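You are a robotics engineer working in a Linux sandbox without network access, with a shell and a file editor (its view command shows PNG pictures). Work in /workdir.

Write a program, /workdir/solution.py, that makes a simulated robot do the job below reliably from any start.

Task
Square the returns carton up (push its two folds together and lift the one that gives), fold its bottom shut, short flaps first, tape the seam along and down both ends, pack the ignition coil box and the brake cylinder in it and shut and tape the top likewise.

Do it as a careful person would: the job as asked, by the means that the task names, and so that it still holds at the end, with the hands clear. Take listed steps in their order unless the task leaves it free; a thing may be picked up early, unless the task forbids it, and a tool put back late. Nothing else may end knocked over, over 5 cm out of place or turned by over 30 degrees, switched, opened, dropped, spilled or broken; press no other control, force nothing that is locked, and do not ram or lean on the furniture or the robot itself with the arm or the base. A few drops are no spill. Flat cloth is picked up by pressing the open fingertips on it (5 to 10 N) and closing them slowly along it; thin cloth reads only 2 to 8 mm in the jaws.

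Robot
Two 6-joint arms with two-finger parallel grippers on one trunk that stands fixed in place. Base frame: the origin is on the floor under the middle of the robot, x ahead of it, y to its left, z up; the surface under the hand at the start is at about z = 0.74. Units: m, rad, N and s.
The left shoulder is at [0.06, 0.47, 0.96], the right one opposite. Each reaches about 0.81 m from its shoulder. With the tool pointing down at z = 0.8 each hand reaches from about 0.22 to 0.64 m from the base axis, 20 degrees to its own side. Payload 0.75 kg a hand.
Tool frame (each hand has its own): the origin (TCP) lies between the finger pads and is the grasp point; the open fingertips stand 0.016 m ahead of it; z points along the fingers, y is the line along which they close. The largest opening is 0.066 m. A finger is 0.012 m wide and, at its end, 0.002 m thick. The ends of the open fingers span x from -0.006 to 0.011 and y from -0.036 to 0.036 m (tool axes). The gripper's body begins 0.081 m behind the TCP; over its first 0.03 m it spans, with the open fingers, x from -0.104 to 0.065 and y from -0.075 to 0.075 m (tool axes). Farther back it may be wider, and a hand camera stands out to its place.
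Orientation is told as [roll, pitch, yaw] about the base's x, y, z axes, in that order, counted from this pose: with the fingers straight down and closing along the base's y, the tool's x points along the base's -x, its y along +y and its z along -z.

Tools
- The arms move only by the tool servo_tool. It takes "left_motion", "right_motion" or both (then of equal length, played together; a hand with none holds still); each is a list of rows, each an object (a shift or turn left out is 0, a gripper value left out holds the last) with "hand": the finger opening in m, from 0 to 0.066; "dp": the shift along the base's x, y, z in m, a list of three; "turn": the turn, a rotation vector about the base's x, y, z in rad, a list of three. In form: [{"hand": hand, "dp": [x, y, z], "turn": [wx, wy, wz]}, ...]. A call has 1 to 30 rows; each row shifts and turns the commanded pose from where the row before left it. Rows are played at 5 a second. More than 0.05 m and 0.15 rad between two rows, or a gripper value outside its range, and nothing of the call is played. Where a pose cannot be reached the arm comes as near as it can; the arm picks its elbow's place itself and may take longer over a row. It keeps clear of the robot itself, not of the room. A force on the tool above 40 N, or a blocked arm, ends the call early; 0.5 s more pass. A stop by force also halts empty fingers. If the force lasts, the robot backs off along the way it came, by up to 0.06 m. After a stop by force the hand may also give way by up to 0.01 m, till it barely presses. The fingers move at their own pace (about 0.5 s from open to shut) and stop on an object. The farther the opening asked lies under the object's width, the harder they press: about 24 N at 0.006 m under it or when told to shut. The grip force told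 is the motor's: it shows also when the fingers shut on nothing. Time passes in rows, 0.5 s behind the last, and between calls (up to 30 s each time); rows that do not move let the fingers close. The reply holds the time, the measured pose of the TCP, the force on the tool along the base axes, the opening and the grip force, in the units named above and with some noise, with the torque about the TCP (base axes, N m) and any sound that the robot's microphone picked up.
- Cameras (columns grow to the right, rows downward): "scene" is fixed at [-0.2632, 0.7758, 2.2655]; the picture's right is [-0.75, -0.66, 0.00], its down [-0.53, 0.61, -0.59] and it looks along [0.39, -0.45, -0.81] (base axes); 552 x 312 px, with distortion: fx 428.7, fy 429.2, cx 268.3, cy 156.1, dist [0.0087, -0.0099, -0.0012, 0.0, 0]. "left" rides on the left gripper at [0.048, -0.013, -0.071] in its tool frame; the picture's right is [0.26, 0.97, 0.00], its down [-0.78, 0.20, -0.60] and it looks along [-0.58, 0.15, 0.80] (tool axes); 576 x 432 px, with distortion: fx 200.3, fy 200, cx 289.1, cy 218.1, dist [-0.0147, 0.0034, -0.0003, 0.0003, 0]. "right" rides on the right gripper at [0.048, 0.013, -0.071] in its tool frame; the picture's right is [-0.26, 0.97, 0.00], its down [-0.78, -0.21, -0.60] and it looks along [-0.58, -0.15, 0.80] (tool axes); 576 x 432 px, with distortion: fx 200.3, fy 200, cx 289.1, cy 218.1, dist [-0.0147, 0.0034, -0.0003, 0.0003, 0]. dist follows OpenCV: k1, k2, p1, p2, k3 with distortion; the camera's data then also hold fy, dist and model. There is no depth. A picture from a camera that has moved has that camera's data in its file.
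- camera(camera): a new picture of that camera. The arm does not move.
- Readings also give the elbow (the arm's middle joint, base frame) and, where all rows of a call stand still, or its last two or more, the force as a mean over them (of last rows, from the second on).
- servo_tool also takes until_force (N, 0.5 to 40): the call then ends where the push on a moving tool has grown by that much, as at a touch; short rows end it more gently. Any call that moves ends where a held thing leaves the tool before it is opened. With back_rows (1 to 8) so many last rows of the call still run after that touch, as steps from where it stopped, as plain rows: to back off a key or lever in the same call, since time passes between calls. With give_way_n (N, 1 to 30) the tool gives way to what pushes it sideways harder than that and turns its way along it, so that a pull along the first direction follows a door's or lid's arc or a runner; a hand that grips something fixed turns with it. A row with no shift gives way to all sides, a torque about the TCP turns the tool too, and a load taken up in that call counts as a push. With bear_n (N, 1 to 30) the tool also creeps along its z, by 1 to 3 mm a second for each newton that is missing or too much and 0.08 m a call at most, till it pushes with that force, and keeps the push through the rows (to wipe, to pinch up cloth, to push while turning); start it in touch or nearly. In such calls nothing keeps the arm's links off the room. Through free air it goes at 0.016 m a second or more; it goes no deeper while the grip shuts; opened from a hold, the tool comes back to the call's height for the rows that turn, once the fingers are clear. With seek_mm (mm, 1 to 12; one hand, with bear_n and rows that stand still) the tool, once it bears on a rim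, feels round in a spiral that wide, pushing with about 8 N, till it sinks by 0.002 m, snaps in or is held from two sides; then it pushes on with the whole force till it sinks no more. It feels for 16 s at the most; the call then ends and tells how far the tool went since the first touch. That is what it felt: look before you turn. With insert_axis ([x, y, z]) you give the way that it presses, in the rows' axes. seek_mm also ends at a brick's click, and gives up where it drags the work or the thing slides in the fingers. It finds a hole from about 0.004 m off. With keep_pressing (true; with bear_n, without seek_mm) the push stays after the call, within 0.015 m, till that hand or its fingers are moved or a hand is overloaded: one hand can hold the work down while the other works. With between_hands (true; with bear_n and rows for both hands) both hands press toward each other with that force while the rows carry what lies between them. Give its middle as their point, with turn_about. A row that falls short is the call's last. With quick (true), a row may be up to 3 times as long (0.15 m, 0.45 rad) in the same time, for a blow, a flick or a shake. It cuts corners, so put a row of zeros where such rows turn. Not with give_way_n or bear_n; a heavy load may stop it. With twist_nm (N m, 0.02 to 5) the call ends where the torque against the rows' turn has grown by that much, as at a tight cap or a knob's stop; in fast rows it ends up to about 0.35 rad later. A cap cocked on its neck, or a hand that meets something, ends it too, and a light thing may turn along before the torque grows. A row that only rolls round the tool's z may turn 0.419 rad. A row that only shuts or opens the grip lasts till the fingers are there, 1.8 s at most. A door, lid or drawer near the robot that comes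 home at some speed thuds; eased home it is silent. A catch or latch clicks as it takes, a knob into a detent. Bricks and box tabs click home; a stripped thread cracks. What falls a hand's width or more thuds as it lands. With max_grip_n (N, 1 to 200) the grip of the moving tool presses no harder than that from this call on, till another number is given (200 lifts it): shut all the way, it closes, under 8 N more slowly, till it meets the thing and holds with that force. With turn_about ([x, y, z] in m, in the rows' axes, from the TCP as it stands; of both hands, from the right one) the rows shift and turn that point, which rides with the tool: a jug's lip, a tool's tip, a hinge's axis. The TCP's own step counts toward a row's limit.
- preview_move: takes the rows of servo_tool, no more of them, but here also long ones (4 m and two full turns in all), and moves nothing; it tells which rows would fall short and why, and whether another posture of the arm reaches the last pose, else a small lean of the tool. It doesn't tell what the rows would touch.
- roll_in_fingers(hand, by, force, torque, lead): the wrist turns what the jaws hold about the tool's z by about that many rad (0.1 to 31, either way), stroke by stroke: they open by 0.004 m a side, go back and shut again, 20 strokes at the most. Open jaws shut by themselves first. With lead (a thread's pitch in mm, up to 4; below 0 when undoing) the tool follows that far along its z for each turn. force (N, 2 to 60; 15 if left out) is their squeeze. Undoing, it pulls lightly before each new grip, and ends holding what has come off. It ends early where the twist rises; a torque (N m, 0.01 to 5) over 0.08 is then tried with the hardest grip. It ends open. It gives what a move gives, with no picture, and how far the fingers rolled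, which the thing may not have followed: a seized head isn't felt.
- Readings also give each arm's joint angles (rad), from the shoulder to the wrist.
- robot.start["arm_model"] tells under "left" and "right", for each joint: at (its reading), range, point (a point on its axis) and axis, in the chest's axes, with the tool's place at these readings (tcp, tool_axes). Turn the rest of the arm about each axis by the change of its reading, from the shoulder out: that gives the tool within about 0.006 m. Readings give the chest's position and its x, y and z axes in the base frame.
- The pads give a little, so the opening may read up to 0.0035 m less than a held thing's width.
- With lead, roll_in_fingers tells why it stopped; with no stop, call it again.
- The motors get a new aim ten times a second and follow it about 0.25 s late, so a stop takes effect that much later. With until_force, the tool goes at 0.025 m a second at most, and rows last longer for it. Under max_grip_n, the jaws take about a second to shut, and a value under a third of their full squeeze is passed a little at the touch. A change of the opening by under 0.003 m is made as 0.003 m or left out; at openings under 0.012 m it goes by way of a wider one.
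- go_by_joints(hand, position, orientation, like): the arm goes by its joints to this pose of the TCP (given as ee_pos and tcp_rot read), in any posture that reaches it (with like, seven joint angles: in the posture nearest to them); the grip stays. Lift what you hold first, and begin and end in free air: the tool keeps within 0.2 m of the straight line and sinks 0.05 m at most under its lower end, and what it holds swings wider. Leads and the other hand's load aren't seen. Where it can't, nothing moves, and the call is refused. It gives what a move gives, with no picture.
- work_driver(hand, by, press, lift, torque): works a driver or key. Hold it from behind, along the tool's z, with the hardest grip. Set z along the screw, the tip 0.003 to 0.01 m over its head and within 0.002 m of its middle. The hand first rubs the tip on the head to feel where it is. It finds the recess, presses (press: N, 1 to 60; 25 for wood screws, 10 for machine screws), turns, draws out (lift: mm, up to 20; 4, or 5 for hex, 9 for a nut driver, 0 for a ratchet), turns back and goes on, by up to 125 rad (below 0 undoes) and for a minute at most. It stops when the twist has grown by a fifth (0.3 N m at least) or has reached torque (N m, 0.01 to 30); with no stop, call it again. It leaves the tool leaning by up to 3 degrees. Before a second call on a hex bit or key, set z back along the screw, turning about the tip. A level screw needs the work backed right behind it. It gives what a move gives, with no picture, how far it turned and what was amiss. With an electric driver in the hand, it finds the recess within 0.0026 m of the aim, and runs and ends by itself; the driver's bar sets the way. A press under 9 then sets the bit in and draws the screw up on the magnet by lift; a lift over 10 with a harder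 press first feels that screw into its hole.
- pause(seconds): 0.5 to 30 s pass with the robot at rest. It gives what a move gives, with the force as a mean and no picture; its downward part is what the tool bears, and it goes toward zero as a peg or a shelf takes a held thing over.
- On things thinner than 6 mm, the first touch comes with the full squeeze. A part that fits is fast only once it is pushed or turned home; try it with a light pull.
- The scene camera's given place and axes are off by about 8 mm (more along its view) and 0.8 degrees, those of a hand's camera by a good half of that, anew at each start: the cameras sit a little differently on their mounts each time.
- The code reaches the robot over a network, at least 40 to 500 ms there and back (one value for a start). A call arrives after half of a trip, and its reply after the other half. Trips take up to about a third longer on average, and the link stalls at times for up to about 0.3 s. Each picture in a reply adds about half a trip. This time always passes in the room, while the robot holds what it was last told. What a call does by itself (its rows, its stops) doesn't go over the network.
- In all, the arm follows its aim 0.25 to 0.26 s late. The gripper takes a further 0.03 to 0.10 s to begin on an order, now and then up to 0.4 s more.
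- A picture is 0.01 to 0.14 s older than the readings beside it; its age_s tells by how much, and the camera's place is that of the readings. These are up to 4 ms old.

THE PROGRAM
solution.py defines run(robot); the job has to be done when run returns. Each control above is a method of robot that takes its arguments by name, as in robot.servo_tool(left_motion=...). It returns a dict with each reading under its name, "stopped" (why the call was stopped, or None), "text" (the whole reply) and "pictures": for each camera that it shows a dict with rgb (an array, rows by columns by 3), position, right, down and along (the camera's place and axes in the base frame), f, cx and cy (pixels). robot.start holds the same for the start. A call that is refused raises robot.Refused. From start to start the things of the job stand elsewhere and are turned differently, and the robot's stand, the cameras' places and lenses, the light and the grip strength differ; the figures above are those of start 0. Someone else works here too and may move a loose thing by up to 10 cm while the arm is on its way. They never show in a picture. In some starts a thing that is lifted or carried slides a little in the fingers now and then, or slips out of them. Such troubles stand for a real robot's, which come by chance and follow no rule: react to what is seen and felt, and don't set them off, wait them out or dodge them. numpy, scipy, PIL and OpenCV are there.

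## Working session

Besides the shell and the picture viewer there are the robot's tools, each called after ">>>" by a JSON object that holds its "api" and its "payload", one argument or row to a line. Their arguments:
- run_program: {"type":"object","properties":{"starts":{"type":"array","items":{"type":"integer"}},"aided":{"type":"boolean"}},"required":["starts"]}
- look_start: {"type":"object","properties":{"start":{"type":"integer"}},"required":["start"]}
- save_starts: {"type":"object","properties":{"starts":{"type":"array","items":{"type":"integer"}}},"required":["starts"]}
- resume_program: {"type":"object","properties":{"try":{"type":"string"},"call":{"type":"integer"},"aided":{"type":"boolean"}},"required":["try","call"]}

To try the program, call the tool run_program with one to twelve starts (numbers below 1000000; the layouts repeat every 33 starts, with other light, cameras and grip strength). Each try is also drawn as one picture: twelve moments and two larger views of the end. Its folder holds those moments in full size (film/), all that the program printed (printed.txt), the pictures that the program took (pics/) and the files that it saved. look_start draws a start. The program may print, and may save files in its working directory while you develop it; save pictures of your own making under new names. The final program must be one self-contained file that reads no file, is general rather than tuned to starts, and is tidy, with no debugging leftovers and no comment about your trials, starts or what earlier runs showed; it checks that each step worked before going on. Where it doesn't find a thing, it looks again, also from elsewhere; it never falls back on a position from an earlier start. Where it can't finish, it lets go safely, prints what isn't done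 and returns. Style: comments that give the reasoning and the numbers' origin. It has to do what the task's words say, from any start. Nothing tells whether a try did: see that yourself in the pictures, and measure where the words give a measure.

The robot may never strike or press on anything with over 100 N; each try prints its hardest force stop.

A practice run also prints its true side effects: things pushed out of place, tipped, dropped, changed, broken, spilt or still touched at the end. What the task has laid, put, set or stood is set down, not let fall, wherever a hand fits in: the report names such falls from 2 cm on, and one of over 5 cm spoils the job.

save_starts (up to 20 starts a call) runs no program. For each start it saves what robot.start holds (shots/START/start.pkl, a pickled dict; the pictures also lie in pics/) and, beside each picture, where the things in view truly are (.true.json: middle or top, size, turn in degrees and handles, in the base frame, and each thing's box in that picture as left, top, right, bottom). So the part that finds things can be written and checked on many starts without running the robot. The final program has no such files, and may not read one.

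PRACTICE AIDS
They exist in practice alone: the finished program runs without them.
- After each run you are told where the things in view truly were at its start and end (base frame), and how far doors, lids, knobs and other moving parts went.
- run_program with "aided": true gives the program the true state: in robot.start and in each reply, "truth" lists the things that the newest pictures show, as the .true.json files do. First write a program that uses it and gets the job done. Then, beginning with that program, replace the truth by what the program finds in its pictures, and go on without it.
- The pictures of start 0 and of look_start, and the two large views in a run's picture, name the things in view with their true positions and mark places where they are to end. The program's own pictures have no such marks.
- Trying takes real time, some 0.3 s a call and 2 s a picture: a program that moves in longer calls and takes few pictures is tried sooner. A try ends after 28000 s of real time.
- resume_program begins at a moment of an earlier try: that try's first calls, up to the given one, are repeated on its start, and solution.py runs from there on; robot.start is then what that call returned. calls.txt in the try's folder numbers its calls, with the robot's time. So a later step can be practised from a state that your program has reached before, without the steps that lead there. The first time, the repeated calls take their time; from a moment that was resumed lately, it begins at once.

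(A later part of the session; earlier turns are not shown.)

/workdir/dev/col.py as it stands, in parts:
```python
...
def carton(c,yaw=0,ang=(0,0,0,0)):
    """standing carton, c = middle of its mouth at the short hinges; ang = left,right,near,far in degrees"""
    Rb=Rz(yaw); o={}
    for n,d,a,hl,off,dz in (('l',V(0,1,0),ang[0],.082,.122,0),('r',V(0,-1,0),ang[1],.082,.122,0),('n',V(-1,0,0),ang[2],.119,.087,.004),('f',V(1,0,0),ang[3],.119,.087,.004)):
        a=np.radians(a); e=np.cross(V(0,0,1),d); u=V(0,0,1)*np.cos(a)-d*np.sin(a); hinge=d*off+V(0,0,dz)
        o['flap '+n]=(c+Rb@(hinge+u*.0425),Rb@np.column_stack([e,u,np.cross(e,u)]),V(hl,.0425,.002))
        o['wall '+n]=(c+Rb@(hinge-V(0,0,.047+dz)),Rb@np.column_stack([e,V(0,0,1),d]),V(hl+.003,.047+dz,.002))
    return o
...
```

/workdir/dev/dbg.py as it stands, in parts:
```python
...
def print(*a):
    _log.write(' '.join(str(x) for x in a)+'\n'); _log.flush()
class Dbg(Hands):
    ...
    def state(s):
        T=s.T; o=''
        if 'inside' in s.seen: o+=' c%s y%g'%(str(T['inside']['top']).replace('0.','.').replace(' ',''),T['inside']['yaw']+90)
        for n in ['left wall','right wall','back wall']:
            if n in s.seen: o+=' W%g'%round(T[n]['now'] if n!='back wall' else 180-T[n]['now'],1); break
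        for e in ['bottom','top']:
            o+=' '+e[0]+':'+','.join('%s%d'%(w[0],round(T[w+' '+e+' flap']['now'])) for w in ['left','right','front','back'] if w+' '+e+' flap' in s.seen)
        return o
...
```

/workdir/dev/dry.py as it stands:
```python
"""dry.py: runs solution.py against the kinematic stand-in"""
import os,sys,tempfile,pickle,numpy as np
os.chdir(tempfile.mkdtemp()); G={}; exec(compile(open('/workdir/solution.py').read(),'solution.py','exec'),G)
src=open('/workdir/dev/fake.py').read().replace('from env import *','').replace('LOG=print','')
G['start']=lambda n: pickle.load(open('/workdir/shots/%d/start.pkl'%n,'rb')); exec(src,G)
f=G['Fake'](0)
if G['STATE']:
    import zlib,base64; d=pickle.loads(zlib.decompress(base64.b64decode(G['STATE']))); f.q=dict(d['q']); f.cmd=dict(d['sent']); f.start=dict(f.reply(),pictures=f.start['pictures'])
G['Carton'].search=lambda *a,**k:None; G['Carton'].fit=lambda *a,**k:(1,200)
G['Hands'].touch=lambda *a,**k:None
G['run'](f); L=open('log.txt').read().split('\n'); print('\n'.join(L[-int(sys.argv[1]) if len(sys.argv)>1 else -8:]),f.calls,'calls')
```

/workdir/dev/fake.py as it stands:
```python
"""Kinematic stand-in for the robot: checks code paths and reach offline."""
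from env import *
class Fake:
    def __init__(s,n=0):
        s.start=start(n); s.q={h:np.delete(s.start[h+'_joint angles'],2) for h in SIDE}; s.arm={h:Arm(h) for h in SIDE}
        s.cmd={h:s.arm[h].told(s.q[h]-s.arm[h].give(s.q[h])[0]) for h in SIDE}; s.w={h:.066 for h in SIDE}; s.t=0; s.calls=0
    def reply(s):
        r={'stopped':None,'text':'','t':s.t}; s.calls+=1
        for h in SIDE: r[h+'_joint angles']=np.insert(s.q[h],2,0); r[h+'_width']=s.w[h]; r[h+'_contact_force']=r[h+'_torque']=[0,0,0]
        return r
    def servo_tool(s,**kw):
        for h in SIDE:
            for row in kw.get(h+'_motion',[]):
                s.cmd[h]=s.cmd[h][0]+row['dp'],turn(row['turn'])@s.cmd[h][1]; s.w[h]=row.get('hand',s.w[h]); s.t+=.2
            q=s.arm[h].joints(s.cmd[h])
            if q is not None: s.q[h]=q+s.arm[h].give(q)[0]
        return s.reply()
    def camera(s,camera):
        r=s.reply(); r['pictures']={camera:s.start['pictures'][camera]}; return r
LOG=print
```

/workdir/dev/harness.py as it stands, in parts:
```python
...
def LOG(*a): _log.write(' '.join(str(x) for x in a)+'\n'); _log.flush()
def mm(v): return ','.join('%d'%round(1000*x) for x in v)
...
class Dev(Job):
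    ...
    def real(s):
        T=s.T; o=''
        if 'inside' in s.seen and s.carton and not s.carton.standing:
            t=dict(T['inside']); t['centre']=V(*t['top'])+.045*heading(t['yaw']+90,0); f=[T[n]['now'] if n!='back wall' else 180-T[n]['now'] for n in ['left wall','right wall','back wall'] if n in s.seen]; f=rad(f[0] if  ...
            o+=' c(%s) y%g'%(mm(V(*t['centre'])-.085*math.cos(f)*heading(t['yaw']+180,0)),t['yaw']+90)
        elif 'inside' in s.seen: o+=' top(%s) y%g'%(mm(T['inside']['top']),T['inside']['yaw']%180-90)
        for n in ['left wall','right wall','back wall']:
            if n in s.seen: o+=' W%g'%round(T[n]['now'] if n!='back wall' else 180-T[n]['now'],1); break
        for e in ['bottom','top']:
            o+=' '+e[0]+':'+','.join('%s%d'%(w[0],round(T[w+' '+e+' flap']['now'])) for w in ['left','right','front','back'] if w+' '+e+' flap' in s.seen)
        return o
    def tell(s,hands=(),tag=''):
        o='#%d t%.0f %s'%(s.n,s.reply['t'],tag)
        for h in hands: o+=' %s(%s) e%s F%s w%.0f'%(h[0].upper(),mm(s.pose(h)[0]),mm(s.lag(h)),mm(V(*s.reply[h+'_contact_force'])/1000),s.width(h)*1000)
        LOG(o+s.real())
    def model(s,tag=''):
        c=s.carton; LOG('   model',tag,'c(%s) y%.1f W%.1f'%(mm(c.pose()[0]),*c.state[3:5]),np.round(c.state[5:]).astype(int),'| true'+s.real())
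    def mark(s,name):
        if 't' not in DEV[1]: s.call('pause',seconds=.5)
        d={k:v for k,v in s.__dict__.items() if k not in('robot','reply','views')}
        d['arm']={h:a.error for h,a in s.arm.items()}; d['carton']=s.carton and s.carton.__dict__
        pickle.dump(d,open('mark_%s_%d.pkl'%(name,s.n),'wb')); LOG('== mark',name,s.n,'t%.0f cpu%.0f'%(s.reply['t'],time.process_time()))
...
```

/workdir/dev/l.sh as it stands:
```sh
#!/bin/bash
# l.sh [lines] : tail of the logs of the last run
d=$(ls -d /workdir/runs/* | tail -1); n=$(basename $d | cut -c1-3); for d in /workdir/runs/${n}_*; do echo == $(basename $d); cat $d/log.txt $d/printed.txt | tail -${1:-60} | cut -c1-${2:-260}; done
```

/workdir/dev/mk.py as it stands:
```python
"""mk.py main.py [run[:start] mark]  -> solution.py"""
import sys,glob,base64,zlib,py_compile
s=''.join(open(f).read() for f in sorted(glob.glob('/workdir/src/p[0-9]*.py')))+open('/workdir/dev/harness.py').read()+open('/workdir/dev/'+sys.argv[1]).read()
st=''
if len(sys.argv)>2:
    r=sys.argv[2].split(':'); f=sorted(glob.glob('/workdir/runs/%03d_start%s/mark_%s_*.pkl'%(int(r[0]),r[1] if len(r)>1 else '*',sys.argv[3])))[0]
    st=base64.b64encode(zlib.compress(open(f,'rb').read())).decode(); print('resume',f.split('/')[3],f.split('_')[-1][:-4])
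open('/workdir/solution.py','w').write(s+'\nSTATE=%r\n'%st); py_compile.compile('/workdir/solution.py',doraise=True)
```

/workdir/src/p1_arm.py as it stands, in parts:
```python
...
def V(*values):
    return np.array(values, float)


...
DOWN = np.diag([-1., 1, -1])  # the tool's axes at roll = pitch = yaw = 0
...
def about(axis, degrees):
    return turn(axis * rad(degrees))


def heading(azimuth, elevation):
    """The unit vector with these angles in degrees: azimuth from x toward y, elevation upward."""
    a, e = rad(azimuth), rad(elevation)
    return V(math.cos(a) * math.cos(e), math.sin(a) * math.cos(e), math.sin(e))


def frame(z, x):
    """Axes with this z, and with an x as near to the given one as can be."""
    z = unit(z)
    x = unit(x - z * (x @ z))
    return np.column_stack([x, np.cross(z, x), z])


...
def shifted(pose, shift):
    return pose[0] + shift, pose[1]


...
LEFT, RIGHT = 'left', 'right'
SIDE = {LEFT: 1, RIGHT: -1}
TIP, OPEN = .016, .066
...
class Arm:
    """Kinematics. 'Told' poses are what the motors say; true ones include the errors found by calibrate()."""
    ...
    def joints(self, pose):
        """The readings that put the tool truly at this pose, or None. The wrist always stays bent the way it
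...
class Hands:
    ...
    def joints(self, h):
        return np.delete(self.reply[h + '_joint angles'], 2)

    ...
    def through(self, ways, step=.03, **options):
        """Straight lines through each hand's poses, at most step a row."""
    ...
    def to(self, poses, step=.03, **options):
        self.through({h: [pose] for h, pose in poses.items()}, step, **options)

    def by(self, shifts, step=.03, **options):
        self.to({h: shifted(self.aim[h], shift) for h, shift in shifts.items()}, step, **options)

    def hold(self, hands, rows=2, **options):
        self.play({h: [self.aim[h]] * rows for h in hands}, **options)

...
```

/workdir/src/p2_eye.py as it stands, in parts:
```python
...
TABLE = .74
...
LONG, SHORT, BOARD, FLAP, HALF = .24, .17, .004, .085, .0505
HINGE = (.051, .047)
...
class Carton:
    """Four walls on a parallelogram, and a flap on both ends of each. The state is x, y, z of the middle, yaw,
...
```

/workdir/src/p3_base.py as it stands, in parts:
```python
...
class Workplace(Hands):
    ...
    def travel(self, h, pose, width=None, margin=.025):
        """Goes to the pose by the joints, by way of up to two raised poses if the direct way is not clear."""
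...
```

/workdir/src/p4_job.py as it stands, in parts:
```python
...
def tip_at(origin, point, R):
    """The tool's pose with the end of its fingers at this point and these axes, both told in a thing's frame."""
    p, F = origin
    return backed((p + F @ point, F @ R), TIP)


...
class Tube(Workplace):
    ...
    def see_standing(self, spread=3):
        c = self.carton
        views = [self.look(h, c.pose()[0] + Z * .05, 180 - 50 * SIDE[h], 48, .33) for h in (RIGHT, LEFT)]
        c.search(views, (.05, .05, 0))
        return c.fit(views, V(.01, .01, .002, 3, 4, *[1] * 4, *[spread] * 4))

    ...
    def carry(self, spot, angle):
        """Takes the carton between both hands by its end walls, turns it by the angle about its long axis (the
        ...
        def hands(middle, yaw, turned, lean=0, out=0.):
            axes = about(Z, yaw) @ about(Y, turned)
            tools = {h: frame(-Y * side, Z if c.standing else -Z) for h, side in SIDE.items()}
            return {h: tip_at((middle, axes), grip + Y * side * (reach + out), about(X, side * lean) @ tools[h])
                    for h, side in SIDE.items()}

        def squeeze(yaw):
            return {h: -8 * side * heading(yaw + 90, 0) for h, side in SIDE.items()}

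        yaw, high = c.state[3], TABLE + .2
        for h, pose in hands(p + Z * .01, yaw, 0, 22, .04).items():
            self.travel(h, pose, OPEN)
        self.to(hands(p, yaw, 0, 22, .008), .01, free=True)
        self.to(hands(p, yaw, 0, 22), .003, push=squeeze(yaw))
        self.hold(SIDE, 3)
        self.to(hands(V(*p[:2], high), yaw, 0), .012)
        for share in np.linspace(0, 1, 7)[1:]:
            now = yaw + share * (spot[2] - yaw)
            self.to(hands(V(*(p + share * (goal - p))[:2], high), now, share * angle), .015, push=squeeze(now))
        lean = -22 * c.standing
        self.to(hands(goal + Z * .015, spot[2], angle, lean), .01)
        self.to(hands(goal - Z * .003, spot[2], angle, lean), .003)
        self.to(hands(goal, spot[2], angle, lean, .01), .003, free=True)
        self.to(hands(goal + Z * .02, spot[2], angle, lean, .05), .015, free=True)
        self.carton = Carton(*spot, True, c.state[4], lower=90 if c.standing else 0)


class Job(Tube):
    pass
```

```bash
cd /workdir/dev; ./l.sh 70 150 | awk 'NR>7'
```

```text
#103 t186  R(354,-403,860) e0,0,0 F1,0,2 w66 c(353,-164,828) y0 W26 b:l0,r0,f0,b0 t:l0,f0,b0
#104 t188  R(354,-361,817) e0,0,0 F2,-1,3 w66 c(353,-164,828) y0 W26 b:l0,r0,f0,b0 t:l0,f0,b0
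#105 t193  R(355,-248,903) e0,0,-1 F0,-3,-4 w66 c(354,-119,829) y0 W69 b:l0,r0,f0,b0 t:l0,f0,b0
#106 t196  R(360,-203,906) e5,-8,-1 F-6,-10,13 w66 c(358,-90,829) y1 W87.1 b:l0,r0,f0,b0 t:l0,f0,b0
#107 t197  L(356,86,798) e1,-1,1 F5,-5,-5 w0 c(357,-87,828) y1 W88.3 b:l0,r0,f0,b0 t:l0,f0,b0
#108 t198  L(355,185,896) e0,-2,0 F6,-4,-4 w0 c(357,-87,828) y1 W88.4 b:l0,r0,f0,b0 t:l0,f0,b0
#109 t203  R(354,-92,869) e-1,-1,-2 F-6,-9,12 w66 c(357,-28,828) y-1 W135 b:l0,r0,f0,b0 t:l0,f0,b0
#110 t209  R(354,-91,869) e-1,0,-2 F-5,-7,10 w66 c(357,-27,828) y-1 W135 b:l0,r0,f0,b0 t:l0,f0,b0
#111 t213  R(353,-183,904) e-2,-1,-2 F6,5,-2 w66 c(353,-77,828) y-1 W101.7 b:l0,r0,f0,b0 t:l0,f0,b0
#112 t215  R(354,-213,913) e0,1,0 F6,4,-3 w66 c(353,-93,828) y-1 W90.7 b:l0,r0,f0,b0 t:l0,f0,b0
#113 t217  R(354,-264,961) e-1,-1,-1 F0,1,-4 w66 c(353,-93,828) y-1 W90.6 b:l0,r0,f0,b0 t:l0,f0,b0
(np.float64(0.8943661971830986), np.int64(127))
   model  c(355,-92,829) y-1.0 W89.8 [0 0 1 0 0 0 0 0] | true c(353,-93,828) y-1 W90.6 b:l0,r0,f0,b0 t:l0,r0,f0,b0
== mark square 118 t224 cpu1
#119 t231  L(362,86,865) e4,0,0 F1,-1,3 w66 c(353,-93,828) y-1 W90.6 b:l0,r0,f0,b0 t:l0,r0,f0,b0
#120 t236  R(353,-271,865) e1,0,0 F2,-1,4 w66 c(353,-93,828) y-1 W90.6 b:l0,r0,f0,b0 t:l0,r0,f0,b0
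#121 t238  L(355,53,855) e-2,-1,0 F-4,4,3 w66 R(350,-239,854) e-2,0,-1 F-5,-2,4 w66 c(353,-93,828) y-1 W90.6 b:l0,r0,f0,b0 t:l0,r0,f0,b0
#122 t239  L(358,48,856) e2,1,1 F-5,12,3 w66 R(354,-233,854) e1,-2,-1 F-4,-9,3 w66 c(353,-94,828) y-1 W89.8 b:l0,r0,f0,b0 t:l0,r0,f0,b0
#123 t240  L(360,48,856) e3,1,1 F-4,12,3 w66 R(354,-234,854) e2,-3,-1 F-4,-9,3 w66 c(353,-94,828) y-1 W89.8 b:l0,r0,f0,b0 t:l0,r0,f0,b0
#124 t243  L(360,49,958) e3,1,-2 F5,1,-6 w66 R(352,-233,958) e0,-1,-2 F4,-5,-4 w66 c(351,-93,915) y-1 W89.2 b:l0,r0,f0,b0 t:l0,r0,f0,b0
#125 t244  L(362,58,959) e3,0,-1 F6,1,-6 w66 R(356,-223,959) e1,-1,-1 F-5,-7,2 w66 c(345,-84,929) y-1 W89.2 b:l0,r0,f0,b0 t:l0,r0,f0,b0
#126 t245  L(364,68,958) e3,0,1 F6,0,-6 w66 R(359,-213,956) e1,-1,-1 F-7,-8,2 w66 c(342,-73,943) y-1 W89.2 b:l0,r0,f0,b0 t:l0,r0,f0,b0
#127 t246  L(365,79,954) e3,0,0 F6,2,-6 w66 R(361,-203,954) e1,-2,0 F-5,-8,2 w66 c(343,-63,957) y0 W89.1 b:l0,r0,f0,b0 t:l0,r0,f0,b0
#128 t248  L(364,89,951) e1,0,1 F4,1,-5 w66 R(363,-192,950) e1,-2,0 F-5,-6,3 w66 c(347,-53,969) y0 W88.9 b:l0,r0,f0,b0 t:l0,r0,f0,b0
#129 t249  L(363,100,946) e1,0,1 F3,3,0 w66 R(363,-182,945) e1,-1,0 F-4,-7,2 w66 c(354,-42,979) y0 W88.9 b:l0,r0,f0,b0 t:l0,r0,f0,b0
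#130 t250  L(362,110,940) e2,0,0 F0,4,2 w66 R(362,-172,940) e2,-2,0 F-3,-8,1 w66 c(364,-32,986) y0 W88.9 b:l0,r0,f0,b0 t:l0,r0,f0,b0
#131 t252  L(364,111,892) e4,1,1 F-5,8,5 w66 R(361,-171,891) e1,-1,0 F-4,-7,3 w66 c(364,-32,937) y-1 W89.7 b:l0,r0,f0,b0 t:l0,r0,f0,b0
#132 t254  L(363,111,876) e3,1,3 F-4,9,4 w66 R(361,-171,874) e1,-1,1 F-4,-8,6 w65 c(364,-31,921) y0 W89.8 b:l0,r0,f0,b0 t:l0,r0,f0,b0
#133 t255  L(361,119,876) e1,-1,0 F5,-3,-7 w66 R(360,-179,877) e0,1,1 F4,1,-6 w66 c(363,-31,921) y0 W89.4 b:l0,r0,f0,b0 t:l0,r0,f0,b0
#134 t256  L(360,160,894) e0,0,-2 F5,-3,-7 w66 R(360,-220,895) e0,0,-1 F4,1,-6 w66 c(363,-31,921) y0 W89.4 b:l0,r0,f0,b0 t:l0,r0,f0,b0
(np.float64(0.908675799086758), np.int64(199))
   model  c(322,-30,875) y-0.1 W90.7 [ 0  0  0  0  1  0 -2  0] | true top(318,-30,921) y0 W89.4 b:l0,r0,f0,b0 t:l0,r0,f0,b0
== mark up 139 t270 cpu3
```

```bash
cd /workdir; python3 - <<'E'
p='src/p4_job.py'; s=open(p).read()
s=s.replace("        self.to(hands(V(*p[:2], high), yaw, 0), .012)\n","""        self.to(hands(p + Z * .01, yaw, 0, 22), .003)
        self.to(hands(p + Z * .03, yaw, 0, 22), .006)
        self.to(hands(V(*p[:2], high), yaw, 0, 22), .012)
        self.to(hands(V(*p[:2], high), yaw, 0), .012)
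""")
open(p,'w').write(s)
E
cat > dev/m4.py <<'E'
def main(s):
    s.loud=True
    s.carry((.34,-.03,0),90); s.loud=False
    LOG(s.see_standing()); s.model(); s.mark('up')
E
cd dev; python3 mk.py m4.py 70:0 square
```

```text
resume 070_start0 118
```

>>> {"api": "resume_program", "payload": {
  "try": "070_start0",
  "call": 118,
  "aided": true
}}

```text
start 0: the program ran to its end; ended at 258 s after 17 calls; force stops 1, the hardest at 40 N; side effects: returns left is still touched; returns right is still touched; picture: runs/071_start0/film.png
truly, at the start (base frame, m): returns carton middle [0.352, -0.065, 0.742], turned -90.0 degrees; ignition coil box middle [0.461, 0.373, 0.767], turned -166.0 degrees; returns carton inside top [0.307, -0.065, 0.828], turned -90.0 degrees; brake cylinder middle [0.409, 0.245, 0.763], turned 80.0 degrees; returns carton left wall middle [0.352, -0.03, 0.749], turned to 2.0 degrees (shut 90.0, open 0.0); returns carton left bottom flap middle [0.262, -0.03, 0.749], turned to 0.0 degrees (shut 90.0, open 0.0); returns carton front bottom flap middle [0.258, -0.065, 0.742], turned to 0.0 degrees (shut 90.0, open 0.0); returns carton left top flap middle [0.442, -0.03, 0.749], turned to 0.0 degrees (shut 90.0, open 0.0); returns carton front top flap middle [0.446, -0.065, 0.742], turned to 0.0 degrees (shut 90.0, open 0.0); returns carton back wall middle [0.352, -0.235, 0.752], turned to 178.0 degrees (shut 90.0, open 0.0); returns carton back bottom flap middle [0.258, -0.235, 0.752], turned to 0.0 degrees (shut 90.0, open 0.0); returns carton back top flap middle [0.446, -0.235, 0.752], turned to 0.0 degrees (shut 90.0, open 0.0); carton leaflet middle [0.682, -0.15, 0.873], turned -90.0 degrees
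truly, at the end (base frame, m): returns carton middle [0.327, -0.156, 0.743], turned -97.0 degrees; ignition coil box middle [0.461, 0.373, 0.767], turned -166.0 degrees; returns carton inside top [0.283, -0.149, 0.83], turned -97.0 degrees; brake cylinder middle [0.409, 0.245, 0.763], turned 80.0 degrees; returns carton right wall middle [0.32, -0.215, 0.807], turned to 135.0 degrees (shut 90.0, open 0.0); returns carton left wall middle [0.348, 0.025, 0.802], turned to 135.0 degrees (shut 90.0, open 0.0); returns carton right top flap middle [0.409, -0.226, 0.807], turned to -0.0 degrees (shut 90.0, open 0.0); returns carton back wall middle [0.341, -0.035, 0.866], turned to 45.0 degrees (shut 90.0, open 0.0); returns carton back top flap middle [0.434, -0.045, 0.865], turned to 0.0 degrees (shut 90.0, open 0.0); returns carton left top flap middle [0.437, 0.015, 0.802], turned to 0.0 degrees (shut 90.0, open 0.0); returns carton left bottom flap middle [0.259, 0.036, 0.802], turned to 0.0 degrees (shut 90.0, open 0.0); returns carton right bottom flap middle [0.231, -0.205, 0.807], turned to -0.0 degrees (shut 90.0, open 0.0); returns carton back bottom flap middle [0.248, -0.024, 0.866], turned to 0.0 degrees (shut 90.0, open 0.0); returns carton front top flap middle [0.42, -0.166, 0.743], turned to 0.4 degrees (shut 90.0, open 0.0); returns carton front bottom flap middle [0.234, -0.145, 0.743], turned to 0.1 degrees (shut 90.0, open 0.0); carton leaflet middle [0.682, -0.15, 0.873], turned -90.0 degrees
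truly, parts that move: returns carton left wall turns from 90 (shut) to 0 (open) degrees: 2 at the start, 2 to 135 on the way, 135 at the end; returns carton left bottom flap turns from 90 (shut) to 0 (open) degrees: 0 at the start, 0 to 0 on the way, 0 at the end; returns carton front bottom flap turns from 90 (shut) to 0 (open) degrees: 0 at the start, 0 to 0.1 on the way, 0.1 at the end; returns carton left top flap turns from 90 (shut) to 0 (open) degrees: 0 at the start, 0 to 0 on the way, 0 at the end; returns carton front top flap turns from 90 (shut) to 0 (open) degrees: 0 at the start, 0 to 0.4 on the way, 0.4 at the end; returns carton back wall turns from 90 (shut) to 0 (open) degrees: 178 at the start, 45 to 178 on the way, 45 at the end; returns carton back bottom flap turns from 90 (shut) to 0 (open) degrees: 0 at the start, 0 to 0 on the way, 0 at the end; returns carton back top flap turns from 90 (shut) to 0 (open) degrees: 0 at the start, 0 to 0 on the way, 0 at the end
```

```bash
cd /workdir/dev; ./l.sh 70 150 | sed 's/ b:.*//' | awk 'NR>3 && (NR<12 || NR>19)'
```

```text
#121 t238  L(356,54,856) e-1,-1,1 F-5,4,3 w66 R(350,-239,853) e-2,0,-2 F-5,-2,4 w66 c(353,-93,828) y-1 W90.6
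#122 t239  L(358,47,856) e2,1,1 F-4,10,3 w66 R(354,-234,855) e2,-2,0 F-5,-7,3 w66 c(353,-94,828) y-1 W89.7
#123 t240  L(359,47,856) e2,1,1 F-4,12,3 w66 R(354,-234,855) e2,-2,0 F-5,-8,4 w66 c(353,-94,828) y-1 W89.7
#124 t242  L(359,48,863) e2,1,-2 F4,3,-6 w66 R(354,-234,863) e2,-3,-2 F4,-5,-6 w66 c(353,-94,828) y-1 W89.7
#125 t243  L(360,48,884) e3,1,-1 F6,2,-6 w66 R(354,-234,884) e2,-3,-1 F6,-6,-6 w66 c(353,-94,828) y-1 W89.7
#126 t245  L(351,39,968) e-6,-7,2 F0,0,-5 w66 R(347,-225,966) e-5,6,0 F0,0,-4 w66 c(352,-93,828) y-1 W89.7
#127 t246  L(352,41,961) e-5,-6,1 F2,-1,3 w66 R(349,-228,961) e-4,4,1 F1,0,4 w66 c(352,-93,828) y-1 W89.7
#128 t248  L(354,51,961) e-5,-7,2 F4,-5,-5 w66 R(351,-218,960) e-4,4,0 F-4,-1,3 w66 c(352,-93,828) y-1 W89.7
    super().play(paths,*a,**k)
  File "solution.py", line 267, in play
    self.send({h: [entry[0] for entry in plan] for h, plan in plans.items()}, grip or {}, options)
  File "solution.py", line 256, in send
    raise Trouble(f"a move was cut short ({reply['stopped'] or 'out of reach'})")
<run_path>.Trouble: a move was cut short (stopped in row 7 (right hand): the force on the tool passed its limit at 40 N (the readings are from after t

#135 t258  L(362,105,896) e0,0,0 F-1,2,3 w65 R(359,-166,905) e0,0,0 F-2,-2,5 w64 c(335,-95,829) y-6 W135
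```

```bash
cd /workdir; cat > dev/m4.py <<'E'
def main(s):
    c=s.carton; p,R=c.pose()
    def hands(up,lean,out,x):
        return {h:tip_at((p+Z*up,R),Z*.025+Y*side*(.124+out),about(X,side*lean)@frame(-Y*side,x)) for h,side in SIDE.items()}
    for x,tests in [(-Z,[(0,8),(10,8),(15,8),(22,14)]),(Z,[(15,8),(25,8)])]:
        for h,pose in hands(.01,tests[0][0],.04,x).items(): s.travel(h,pose,OPEN)
        for lean,F in tests:
            s.to(hands(0,lean,.01,x),.01,free=True)
            s.to(hands(0,lean,0,x),.003,push={h:-F*side*R[:,1] for h,side in SIDE.items()}); s.tell(SIDE,'on')
            s.to(hands(.02,lean,0,x),.004); s.tell(SIDE,'%d %d'%(lean,F))
            s.to(hands(0,lean,0,x),.004); s.to(hands(0,lean,.015,x),.004,free=True)
        s.to(hands(.02,20,.05,x),free=True)
E
cd dev; python3 mk.py m4.py 70:0 square; python3 dry.py 3
```

```text
resume 070_start0 118
#152 t73 on L(350,40,853) e-7,-6,-8 F0,0,0 w66 R(350,-225,857) e-2,6,-3 F0,0,0 w66 b: t:
#153 t75 25 8 L(349,41,884) e-8,-6,3 F0,0,0 w66 R(348,-225,884) e-4,6,3 F0,0,0 w66 b: t:
 39 calls
```

>>> {"api": "resume_program", "payload": {
  "try": "070_start0",
  "call": 118,
  "aided": true
}}

```text
start 0: the program ran to its end; ended at 300 s after 38 calls; force stops 0; side effects: none; picture: runs/072_start0/film.png
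truly, at the start (base frame, m): returns carton middle [0.352, -0.065, 0.742], turned -90.0 degrees; ignition coil box middle [0.461, 0.373, 0.767], turned -166.0 degrees; returns carton inside top [0.307, -0.065, 0.828], turned -90.0 degrees; brake cylinder middle [0.409, 0.245, 0.763], turned 80.0 degrees; returns carton left wall middle [0.352, -0.03, 0.749], turned to 2.0 degrees (shut 90.0, open 0.0); returns carton left bottom flap middle [0.262, -0.03, 0.749], turned to 0.0 degrees (shut 90.0, open 0.0); returns carton front bottom flap middle [0.258, -0.065, 0.742], turned to 0.0 degrees (shut 90.0, open 0.0); returns carton left top flap middle [0.442, -0.03, 0.749], turned to 0.0 degrees (shut 90.0, open 0.0); returns carton front top flap middle [0.446, -0.065, 0.742], turned to 0.0 degrees (shut 90.0, open 0.0); returns carton back wall middle [0.352, -0.235, 0.752], turned to 178.0 degrees (shut 90.0, open 0.0); returns carton back bottom flap middle [0.258, -0.235, 0.752], turned to 0.0 degrees (shut 90.0, open 0.0); returns carton back top flap middle [0.446, -0.235, 0.752], turned to 0.0 degrees (shut 90.0, open 0.0); carton leaflet middle [0.682, -0.15, 0.873], turned -90.0 degrees
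truly, at the end (base frame, m): returns carton middle [0.363, -0.09, 0.742], turned -91.0 degrees; ignition coil box middle [0.461, 0.373, 0.767], turned -166.0 degrees; brake cylinder middle [0.409, 0.245, 0.763], turned 80.0 degrees; returns carton left wall middle [0.365, 0.029, 0.829], turned to 88.5 degrees (shut 90.0, open 0.0); returns carton right wall middle [0.36, -0.214, 0.829], turned to 88.5 degrees (shut 90.0, open 0.0); returns carton left bottom flap middle [0.275, 0.031, 0.829], turned to 0.0 degrees (shut 90.0, open 0.0); returns carton right bottom flap middle [0.27, -0.212, 0.828], turned to -0.0 degrees (shut 90.0, open 0.0); returns carton left top flap middle [0.455, 0.027, 0.829], turned to 0.0 degrees (shut 90.0, open 0.0); returns carton right top flap middle [0.45, -0.216, 0.828], turned to -0.0 degrees (shut 90.0, open 0.0); returns carton back wall middle [0.363, -0.095, 0.915], turned to 91.5 degrees (shut 90.0, open 0.0); returns carton back bottom flap middle [0.269, -0.093, 0.915], turned to 0.0 degrees (shut 90.0, open 0.0); returns carton back top flap middle [0.457, -0.097, 0.915], turned to 0.0 degrees (shut 90.0, open 0.0); returns carton front bottom flap middle [0.269, -0.088, 0.742], turned to 0.1 degrees (shut 90.0, open 0.0); carton leaflet middle [0.682, -0.15, 0.873], turned -90.0 degrees; red tape gun middle [0.565, -0.625, 0.769], turned 0.0 degrees
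truly, parts that move: returns carton left wall turns from 90 (shut) to 0 (open) degrees: 2 at the start, 2 to 90.6 on the way, 88.5 at the end; returns carton left bottom flap turns from 90 (shut) to 0 (open) degrees: 0 at the start, 0 to 0 on the way, 0 at the end; returns carton front bottom flap turns from 90 (shut) to 0 (open) degrees: 0 at the start, 0 to 0.1 on the way, 0.1 at the end; returns carton left top flap turns from 90 (shut) to 0 (open) degrees: 0 at the start, 0 to 0 on the way, 0 at the end; returns carton front top flap turns from 90 (shut) to 0 (open) degrees: 0 at the start, 0 to 0 on the way, 0 at the end; returns carton back wall turns from 90 (shut) to 0 (open) degrees: 178 at the start, 89.4 to 178 on the way, 91.5 at the end; returns carton back bottom flap turns from 90 (shut) to 0 (open) degrees: 0 at the start, 0 to 0 on the way, 0 at the end; returns carton back top flap turns from 90 (shut) to 0 (open) degrees: 0 at the start, 0 to 0 on the way, 0 at the end
```

```bash
cd /workdir/dev; ./l.sh 70 150 | sed 's/ b:.*//'
```

```text
== 072_start0
#124 t243 on L(357,48,854) e0,0,0 F-6,13,5 w66 R(353,-234,854) e0,-2,0 F-5,-8,3 w66 W89.7
#125 t245 0 8 L(358,48,872) e1,0,-2 F5,2,-8 w66 R(352,-234,873) e0,-2,-1 F5,-6,-8 w66 W89.2
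#129 t250 on L(358,48,860) e2,0,3 F-5,12,5 w66 R(353,-234,858) e1,-2,1 F-5,-8,3 w66 W89.3
#130 t252 10 8 L(359,48,877) e2,1,0 F6,1,-7 w66 R(354,-233,876) e1,-1,-1 F5,-5,-7 w66 W89.3
#134 t258 on L(358,47,860) e2,0,2 F-5,12,4 w66 R(354,-234,858) e2,-2,0 F-4,-9,0 w66 W88.9
#135 t260 15 8 L(360,48,878) e3,0,-1 F6,2,-7 w66 R(354,-234,876) e2,-2,-2 F5,-5,-7 w66 W88.5
#139 t265 on L(360,47,862) e3,1,2 F-5,14,4 w66 R(353,-234,861) e1,-3,1 F-3,-11,0 w66 W88.4
#140 t267 22 14 L(359,47,882) e2,0,2 F6,5,-6 w66 R(355,-234,879) e3,-3,-1 F6,-8,-6 w66 W88.2
#147 t286 on L(359,49,859) e2,2,1 F-5,13,6 w66 R(354,-236,857) e1,-4,-1 F-5,-11,3 w66 W88.2
#148 t288 15 8 L(360,50,877) e3,2,-1 F5,4,-7 w66 R(355,-235,878) e3,-4,0 F6,-7,-6 w66 W88.2
#152 t294 on L(359,50,860) e2,4,-1 F-6,13,3 w66 R(356,-236,860) e3,-6,-1 F-3,-11,3 w66 W88.1
#153 t295 25 8 L(362,50,881) e5,4,0 F4,6,-6 w66 R(356,-236,880) e3,-5,-1 F3,-8,-6 w66 W88.5
```

```bash
cd /workdir/dev; python3 - <<'E'
s=open('harness.py').read()
old=s[s.index("        if 'inside' in s.seen and s.carton"):s.index("        for n in ['left wall','right wall','back wall']:\n            if n in s.seen: o+=' W")]
s=s.replace(old,"""        if 'left wall' in s.seen and 'right wall' in s.seen:
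            a,b=(V(*T[n]['centre']) for n in ('left wall','right wall')); o+=' c(%s) y%.1f'%(mm((a+b)/2),(np.degrees(math.atan2(*(a-b)[1::-1])))%180-90)
        else:
            for n in ('left wall','right wall','back wall'):
                if n in s.seen: o+=' %s(%s)'%(n[0],mm(T[n]['centre'])); break
""")
open('harness.py','w').write(s)
E
python3 mk.py m4.py 70:0 square
```

```text
resume 070_start0 118
```

>>> {"api": "resume_program", "payload": {
  "try": "070_start0",
  "call": 118,
  "aided": true
}}

```text
start 0: the program ran to its end; ended at 299 s after 38 calls; force stops 0; side effects: none; picture: runs/073_start0/film.png
truly, at the start (base frame, m): returns carton middle [0.352, -0.065, 0.742], turned -90.0 degrees; ignition coil box middle [0.461, 0.373, 0.767], turned -166.0 degrees; returns carton inside top [0.307, -0.065, 0.828], turned -90.0 degrees; brake cylinder middle [0.409, 0.245, 0.763], turned 80.0 degrees; returns carton left wall middle [0.352, -0.03, 0.749], turned to 2.0 degrees (shut 90.0, open 0.0); returns carton left bottom flap middle [0.262, -0.03, 0.749], turned to 0.0 degrees (shut 90.0, open 0.0); returns carton front bottom flap middle [0.258, -0.065, 0.742], turned to 0.0 degrees (shut 90.0, open 0.0); returns carton left top flap middle [0.442, -0.03, 0.749], turned to 0.0 degrees (shut 90.0, open 0.0); returns carton front top flap middle [0.446, -0.065, 0.742], turned to 0.0 degrees (shut 90.0, open 0.0); returns carton back wall middle [0.352, -0.235, 0.752], turned to 178.0 degrees (shut 90.0, open 0.0); returns carton back bottom flap middle [0.258, -0.235, 0.752], turned to 0.0 degrees (shut 90.0, open 0.0); returns carton back top flap middle [0.446, -0.235, 0.752], turned to 0.0 degrees (shut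 90.0, open 0.0); carton leaflet middle [0.682, -0.15, 0.873], turned -90.0 degrees
truly, at the end (base frame, m): returns carton middle [0.365, -0.042, 0.742], turned -91.0 degrees; ignition coil box middle [0.461, 0.373, 0.767], turned -166.0 degrees; brake cylinder middle [0.409, 0.245, 0.763], turned 80.0 degrees; returns carton left wall middle [0.367, 0.046, 0.822], turned to 66.1 degrees (shut 90.0, open 0.0); returns carton right wall middle [0.362, -0.198, 0.821], turned to 66.1 degrees (shut 90.0, open 0.0); returns carton left bottom flap middle [0.277, 0.047, 0.822], turned to 0.0 degrees (shut 90.0, open 0.0); returns carton left top flap middle [0.457, 0.044, 0.822], turned to 0.0 degrees (shut 90.0, open 0.0); returns carton right bottom flap middle [0.272, -0.196, 0.821], turned to -0.0 degrees (shut 90.0, open 0.0); returns carton right top flap middle [0.452, -0.2, 0.821], turned to -0.0 degrees (shut 90.0, open 0.0); returns carton back wall middle [0.364, -0.11, 0.901], turned to 113.9 degrees (shut 90.0, open 0.0); returns carton back bottom flap middle [0.27, -0.109, 0.901], turned to 0.0 degrees (shut 90.0, open 0.0); returns carton back top flap middle [0.458, -0.112, 0.901], turned to 0.0 degrees (shut 90.0, open 0.0); returns carton front bottom flap middle [0.271, -0.04, 0.742], turned to 0.1 degrees (shut 90.0, open 0.0); returns carton front top flap middle [0.459, -0.044, 0.743], turned to 1.2 degrees (shut 90.0, open 0.0); carton leaflet middle [0.682, -0.15, 0.873], turned -90.0 degrees; red tape gun middle [0.565, -0.625, 0.769], turned 0.0 degrees
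truly, parts that move: returns carton left wall turns from 90 (shut) to 0 (open) degrees: 2 at the start, 2 to 90.6 on the way, 66.1 at the end; returns carton left bottom flap turns from 90 (shut) to 0 (open) degrees: 0 at the start, 0 to 0 on the way, 0 at the end; returns carton front bottom flap turns from 90 (shut) to 0 (open) degrees: 0 at the start, 0 to 0.1 on the way, 0.1 at the end; returns carton left top flap turns from 90 (shut) to 0 (open) degrees: 0 at the start, 0 to 0 on the way, 0 at the end; returns carton front top flap turns from 90 (shut) to 0 (open) degrees: 0 at the start, 0 to 1.2 on the way, 1.2 at the end; returns carton back wall turns from 90 (shut) to 0 (open) degrees: 178 at the start, 89.4 to 178 on the way, 113.9 at the end; returns carton back bottom flap turns from 90 (shut) to 0 (open) degrees: 0 at the start, 0 to 0 on the way, 0 at the end; returns carton back top flap turns from 90 (shut) to 0 (open) degrees: 0 at the start, 0 to 0 on the way, 0 at the end
```

```bash
cd /workdir/dev; ./l.sh 70 150 | sed 's/ b:.*//' | grep -v ' on ' | sed 's/L(.*w6[0-9]//'
```

```text
== 073_start0
#125 t245 0 8  c(355,-94,847) y-1.9 W89
#130 t252 10 8  c(356,-94,846) y-1.6 W89
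#135 t259 15 8  c(360,-94,847) y-1.4 W86.9
#140 t267 22 14  c(359,-92,829) y-1.4 W87.2
#148 t287 15 8  c(362,-92,844) y-1.4 W84.2
#153 t295 25 8  c(363,-86,850) y-1.0 W63.9
```

```bash
cd /workdir; python3 - <<'E'
p='src/p4_job.py'; s=open(p).read()
old=s[s.index("        yaw, high = c.state[3]"):s.index("        self.carton = Carton(*spot, True")]
s=s.replace(old,'''        yaw, high = c.state[3], TABLE + .2
        for h, pose in hands(p + Z * .01, yaw, 0, 12, .04).items():
            self.travel(h, pose, OPEN)
        self.to(hands(p - Z * .005, yaw, 0, 12, .008), .01, free=True)
        self.to(hands(p, yaw, 0, 12), .002, push=squeeze(yaw))
        self.to(hands(V(*p[:2], high), yaw, 0), .012)
        for share in np.linspace(0, 1, 4)[1:]:
            now = yaw + share * (spot[2] - yaw)
            self.to(hands(V(*(p + share * (goal - p))[:2], high), now, share * angle), .015, push=squeeze(now))
        lean = -12 * c.standing
        self.to(hands(goal + Z * .015, spot[2], angle, lean), .01)
        self.to(hands(goal - Z * .004, spot[2], angle, lean), .003)
        self.to(hands(goal, spot[2], angle, lean, .01), .003, free=True)
        self.to(hands(goal + Z * .02, spot[2], angle, lean, .05), .015, free=True)
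''')
s=s[:s.index('class Job(')].rstrip()+'\n'
open(p,'w').write(s)
E
cat > src/p5_flaps.py <<'E'


# ---------------------------------------------------------------------------------------------- the flaps

END, EDGE = (LONG + BOARD) / 2, (SHORT + BOARD) / 2  # from the middle to the hinges of the short and long flaps


class Flaps(Tube):

    def top(self):
        """A frame in the middle of the standing carton's upper end, level with the long flaps' hinges."""
        p, R = self.carton.pose()
        return p + Z * HINGE[0], R

    def crease_short_flaps(self, most=135):
        """Folds both short flaps in at once, so that the pushes cancel, and far past flat so that they keep most
        of the fold."""
        top = self.top()

        def poses(angle, radius=.05):
            along, normal = heading(-90, 90 - angle), heading(90, angle)
            point = V(0, END, HINGE[1] - HINGE[0]) + radius * along + .005 * normal
            lean = np.interp(angle, (60, 130), (25, 0))
            return {h: tip_at(top, point * V(1, side, 1), frame(heading(-90 * side, lean - 90), -Y * side))
                    for h, side in SIDE.items()}

        for h, pose in poses(-20, .07).items():
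            self.travel(h, shifted(pose, Z * .05), 0)
        self.to(poses(-15), .012, free=True)
        for angle in (15, 45, 75, 105, 120, 135, 145, 155):
            self.to(poses(angle), .006, push={h: 4 * top[1] @ (heading(90, angle) * V(1, side, 1)) * -1 for h, side in SIDE.items()})
        self.hold(SIDE, 30)
        self.through({h: [poses(a)[h] for a in (120, 90, 60)] for h in SIDE}, .008, free=True)
        self.by({h: Z * .1 + .02 * side * top[1][:, 1] for h, side in SIDE.items()}, .02, free=True)


class Job(Flaps):
    pass
E
cat > dev/m4.py <<'E'
def main(s):
    s.carry((.34,-.05,0),90); s.tell(SIDE)
    LOG(s.see_standing()); s.model(); s.mark('up'); s.loud=True
    s.crease_short_flaps()
E
cd dev; python3 mk.py m4.py 70:0 square; python3 dry.py 5
```

```text
resume 070_start0 118
#145 t66  L(345,52,905) e5,6,9 F0,0,0 w0 R(343,-153,902) e3,-6,6 F0,0,0 w0 b: t:
#146 t78  L(345,52,905) e5,6,9 F0,0,0 w0 R(343,-153,902) e3,-6,6 F0,0,0 w0 b: t:
#147 t82  L(341,40,979) e1,2,12 F0,0,0 w0 R(341,-140,975) e1,-2,8 F0,0,0 w0 b: t:
#148 t85  L(341,59,1074) e1,1,8 F0,0,0 w0 R(341,-158,1073) e1,0,6 F0,0,0 w0 b: t:
 31 calls
```

>>> {"api": "resume_program", "payload": {
  "try": "070_start0",
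  "call": 118,
  "aided": true
}}

```text
start 0: the program ran to its end; ended at 302 s after 31 calls; force stops 0; side effects: none; picture: runs/074_start0/film.png
truly, at the start (base frame, m): returns carton middle [0.352, -0.065, 0.742], turned -90.0 degrees; ignition coil box middle [0.461, 0.373, 0.767], turned -166.0 degrees; returns carton inside top [0.307, -0.065, 0.828], turned -90.0 degrees; brake cylinder middle [0.409, 0.245, 0.763], turned 80.0 degrees; returns carton left wall middle [0.352, -0.03, 0.749], turned to 2.0 degrees (shut 90.0, open 0.0); returns carton left bottom flap middle [0.262, -0.03, 0.749], turned to 0.0 degrees (shut 90.0, open 0.0); returns carton front bottom flap middle [0.258, -0.065, 0.742], turned to 0.0 degrees (shut 90.0, open 0.0); returns carton left top flap middle [0.442, -0.03, 0.749], turned to 0.0 degrees (shut 90.0, open 0.0); returns carton front top flap middle [0.446, -0.065, 0.742], turned to 0.0 degrees (shut 90.0, open 0.0); returns carton back wall middle [0.352, -0.235, 0.752], turned to 178.0 degrees (shut 90.0, open 0.0); returns carton back bottom flap middle [0.258, -0.235, 0.752], turned to 0.0 degrees (shut 90.0, open 0.0); returns carton back top flap middle [0.446, -0.235, 0.752], turned to 0.0 degrees (shut 90.0, open 0.0); carton leaflet middle [0.682, -0.15, 0.873], turned -90.0 degrees
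truly, at the end (base frame, m): returns carton middle [0.234, -0.051, 0.876], turned -90.0 degrees; ignition coil box middle [0.461, 0.373, 0.767], turned -166.0 degrees; returns carton inside top [0.321, -0.052, 0.921], turned -90.0 degrees; brake cylinder middle [0.409, 0.245, 0.763], turned 80.0 degrees; returns carton left bottom flap middle [0.321, 0.027, 0.921], turned to 92.7 degrees (shut 90.0, open 0.0); returns carton right bottom flap middle [0.32, -0.13, 0.922], turned to 92.0 degrees (shut 90.0, open 0.0); returns carton back bottom flap middle [0.408, -0.052, 0.97], turned to 0.0 degrees (shut 90.0, open 0.0); returns carton front bottom flap middle [0.234, -0.051, 0.97], turned to 0.0 degrees (shut 90.0, open 0.0); returns carton left wall middle [0.322, 0.07, 0.876], turned to 89.9 degrees (shut 90.0, open 0.0); returns carton right wall middle [0.32, -0.173, 0.876], turned to 89.9 degrees (shut 90.0, open 0.0); returns carton back wall middle [0.408, -0.052, 0.876], turned to 90.1 degrees (shut 90.0, open 0.0); returns carton left top flap middle [0.322, 0.07, 0.787], turned to 0.0 degrees (shut 90.0, open 0.0); returns carton right top flap middle [0.32, -0.173, 0.787], turned to -0.0 degrees (shut 90.0, open 0.0); returns carton back top flap middle [0.408, -0.052, 0.783], turned to -0.1 degrees (shut 90.0, open 0.0); returns carton front top flap middle [0.235, -0.051, 0.783], turned to 1.8 degrees (shut 90.0, open 0.0); carton leaflet middle [0.682, -0.15, 0.873], turned -90.0 degrees
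truly, parts that move: returns carton left wall turns from 90 (shut) to 0 (open) degrees: 2 at the start, 2 to 90.8 on the way, 89.9 at the end; returns carton left bottom flap turns from 90 (shut) to 0 (open) degrees: 0 at the start, 0 to 154 on the way, 92.7 at the end; returns carton front bottom flap turns from 90 (shut) to 0 (open) degrees: 0 at the start, 0 to 0.1 on the way, 0 at the end; returns carton left top flap turns from 90 (shut) to 0 (open) degrees: 0 at the start, 0 to 0 on the way, 0 at the end; returns carton front top flap turns from 90 (shut) to 0 (open) degrees: 0 at the start, 0 to 2.5 on the way, 1.8 at the end; returns carton back wall turns from 90 (shut) to 0 (open) degrees: 178 at the start, 89.2 to 178 on the way, 90.1 at the end; returns carton back bottom flap turns from 90 (shut) to 0 (open) degrees: 0 at the start, 0 to 0 on the way, 0 at the end; returns carton back top flap turns from 90 (shut) to 0 (open) degrees: 0 at the start, -0.7 to 12.3 on the way, -0.1 at the end
```

```bash
cd /workdir/dev; ./l.sh 70 170 | sed 's/ t:.*//'
```

```text
== 074_start0
#130 t253  L(360,139,895) e0,-1,-1 F3,-3,-6 w66 R(360,-239,895) e0,1,-1 F5,1,-6 w66 c(322,-51,876) y-0.5 W90.1 b:l0,r0,f0,b0
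(np.float64(0.9140271493212669), np.int64(202))
   model  c(325,-51,875) y-0.3 W89.6 [ 0  0  1  0  1  0 -1 -1] | true c(322,-51,876) y-0.5 W90.1 b:l0,r0,f0,b0
== mark up 135 t267 cpu2
#136 t272  L(326,106,1052) e-1,-1,1 F1,-1,4 w0 c(322,-51,876) y-0.5 W90.1 b:l0,r0,f0,b0
#137 t278  R(324,-209,1051) e-1,-1,0 F0,0,3 w0 c(322,-51,876) y-0.5 W90.1 b:l0,r0,f0,b0
#138 t280  L(326,96,986) e0,1,2 F2,-1,4 w0 R(325,-197,984) e0,1,1 F0,0,4 w0 c(322,-51,876) y-0.5 W90.1 b:l0,r0,f0,b0
#139 t281  L(334,75,985) e8,6,-1 F-5,12,-1 w0 R(328,-177,984) e4,-5,-2 F-5,-10,1 w0 c(322,-52,876) y-0.5 W90.1 b:l16,r15,f0,b0
#140 t283  L(334,52,973) e9,7,-2 F-4,11,1 w0 R(329,-156,972) e4,-8,-3 F-5,-11,1 w0 c(322,-52,876) y-0.5 W90.1 b:l46,r43,f0,b0
#141 t284  L(334,37,952) e9,8,-3 F-4,11,2 w0 R(329,-139,953) e5,-7,-2 F-3,-9,4 w0 c(322,-52,876) y-0.5 W90 b:l77,r73,f0,b0
#142 t286  L(331,28,929) e5,4,-1 F-3,9,3 w0 R(328,-129,930) e3,-4,0 F-3,-6,4 w0 c(320,-52,876) y-0.2 W90 b:l109,r105,f0,b0
#143 t287  L(330,29,916) e4,3,-1 F-5,8,2 w0 R(327,-131,917) e3,-2,0 F-3,-5,3 w0 c(320,-52,876) y-0.2 W90 b:l123,r120,f0,b0
#144 t288  L(328,33,906) e2,1,0 F-2,2,4 w0 R(326,-136,906) e1,-2,0 F-4,-4,2 w0 c(320,-52,876) y-0.5 W90 b:l135,r135,f0,b0
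#145 t289  L(325,37,900) e0,-1,0 F6,-14,2 w0 R(323,-139,901) e-2,1,1 F6,9,1 w0 c(320,-52,876) y-0.5 W90 b:l144,r142,f0,b0
#146 t290  L(323,44,896) e-3,-1,1 F6,-14,1 w0 R(323,-146,896) e-2,1,1 F5,10,0 w0 c(320,-52,876) y-0.5 W90 b:l153,r152,f0,b0
#147 t297  L(323,45,895) e-2,0,1 F2,-9,0 w0 R(323,-147,896) e-2,0,2 F4,7,0 w0 c(320,-52,876) y-0.5 W90 b:l154,r153,f0,b0
#148 t300  L(327,38,965) e1,1,-1 F6,-10,1 w0 R(325,-138,965) e0,1,-1 F6,7,0 w0 c(321,-51,876) y-0.5 W89.9 b:l93,r92,f0,b0
#149 t302  L(324,56,1064) e-2,-1,-1 F1,-1,-4 w0 R(325,-160,1064) e0,-1,-2 F0,0,-4 w0 c(321,-51,876) y-0.5 W89.9 b:l93,r92,f0,b0
```

```bash
cd /workdir; cd dev; cat > a.py <<'E'
from env import *
A={h:Arm(h) for h in SIDE}
def gun(top,y,z,th,al):
    G=about(X,90-th)@DOWN
    return top[0]+top[1]@(V(0,y,z)-G@V(0,-.033,.234)), top[1]@G@about(Y,-al)
def ok(h,pose):
    q=A[h].joints(pose); return q is not None and q[2]>.5 and q[4]>.2 and q[4]<2.1 and q[2]<2.9
strip=[(.15,-.05,90),(.15,.03,80),(.11,.02,70),(0,.014,50),(-.14,.02,35),(-.136,-.05,35),(-.136,-.05,62),(-.07,.04,70),(-.15,0,70)]
def left(top):
    return [tip_at(top,V(0,.095,-.04),frame(heading(-90,-88),-Y)),tip_at(top,V(0,.1,.06),frame(heading(-90,-65),-Y)),
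      tip_at(top,V(-.1,.01,.07),frame(heading(-90,-50),Z)),tip_at(top,V(-.02,.01,0),frame(heading(-90,-50),Z)),tip_at(top,V(0,.02,0),frame(heading(-90,-60),Z))]
for z in (.927,.844):
  for x in (.33,.42):
    for yaw in (0,10,20,30):
        o='z%.2f x%.2f yaw%2d'%(z,x,yaw); ys=np.arange(-.3,.05,.01)
        L=[y for y in ys if all(ok(LEFT,p) for p in left((V(x,y,z),about(Z,yaw))))]; o+=' L %s'%(np.round([min(L),max(L)],2) if L else None)
        for al in (20,30,45):
            R=[y for y in ys if all(ok(RIGHT,gun((V(x,y,z),about(Z,yaw)),*s,al)) for s in strip)]; o+=' R%d %s'%(al,np.round([min(R),max(R)],2) if R else None)
        print(o)
E
python3 a.py
```

```text
z0.93 x0.33 yaw 0 L [-0.14  0.04] R20 [-0.3  -0.21] R30 [-0.3  -0.18] R45 [-0.3  -0.15]
z0.93 x0.33 yaw10 L [-0.15  0.04] R20 [-0.3  -0.18] R30 [-0.3  -0.15] R45 [-0.3  -0.12]
z0.93 x0.33 yaw20 L [-0.1  -0.07] R20 [-0.3  -0.16] R30 [-0.3  -0.13] R45 [-0.3  -0.08]
z0.93 x0.33 yaw30 L [-0.15 -0.12] R20 [-0.25 -0.14] R30 [-0.3 -0.1] R45 [-0.3  -0.05]
z0.93 x0.42 yaw 0 L [-0.08  0.04] R20 [-0.3  -0.27] R30 [-0.3  -0.23] R45 [-0.3  -0.18]
z0.93 x0.42 yaw10 L [-0.1   0.04] R20 [-0.3  -0.24] R30 [-0.3 -0.2] R45 [-0.3  -0.14]
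z0.93 x0.42 yaw20 L [-0.1   0.04] R20 [-0.28 -0.21] R30 [-0.3  -0.17] R45 [-0.3  -0.11]
z0.93 x0.42 yaw30 L [-0.04 -0.02] R20 None R30 [-0.24 -0.14] R45 [-0.3  -0.07]
z0.84 x0.33 yaw 0 L [-0.16  0.04] R20 [-0.3  -0.16] R30 [-0.3  -0.14] R45 [-0.3  -0.11]
z0.84 x0.33 yaw10 L [-0.17  0.04] R20 [-0.3  -0.13] R30 [-0.3  -0.11] R45 [-0.3  -0.08]
z0.84 x0.33 yaw20 L [-0.1  -0.04] R20 [-0.3 -0.1] R30 [-0.3  -0.08] R45 [-0.3  -0.04]
z0.84 x0.33 yaw30 L [-0.17 -0.12] R20 [-0.3  -0.07] R30 [-0.3  -0.04] R45 [-0.3  0. ]
z0.84 x0.42 yaw 0 L [-0.1   0.04] R20 [-0.3 -0.2] R30 [-0.3  -0.18] R45 [-0.3  -0.14]
z0.84 x0.42 yaw10 L [-0.11  0.04] R20 [-0.3  -0.17] R30 [-0.3  -0.14] R45 [-0.3 -0.1]
z0.84 x0.42 yaw20 L [-0.12  0.04] R20 [-0.3  -0.13] R30 [-0.3 -0.1] R45 [-0.3  -0.06]
z0.84 x0.42 yaw30 L [-0.04  0.  ] R20 [-0.24 -0.1 ] R30 [-0.3  -0.07] R45 [-0.3  -0.02]
```

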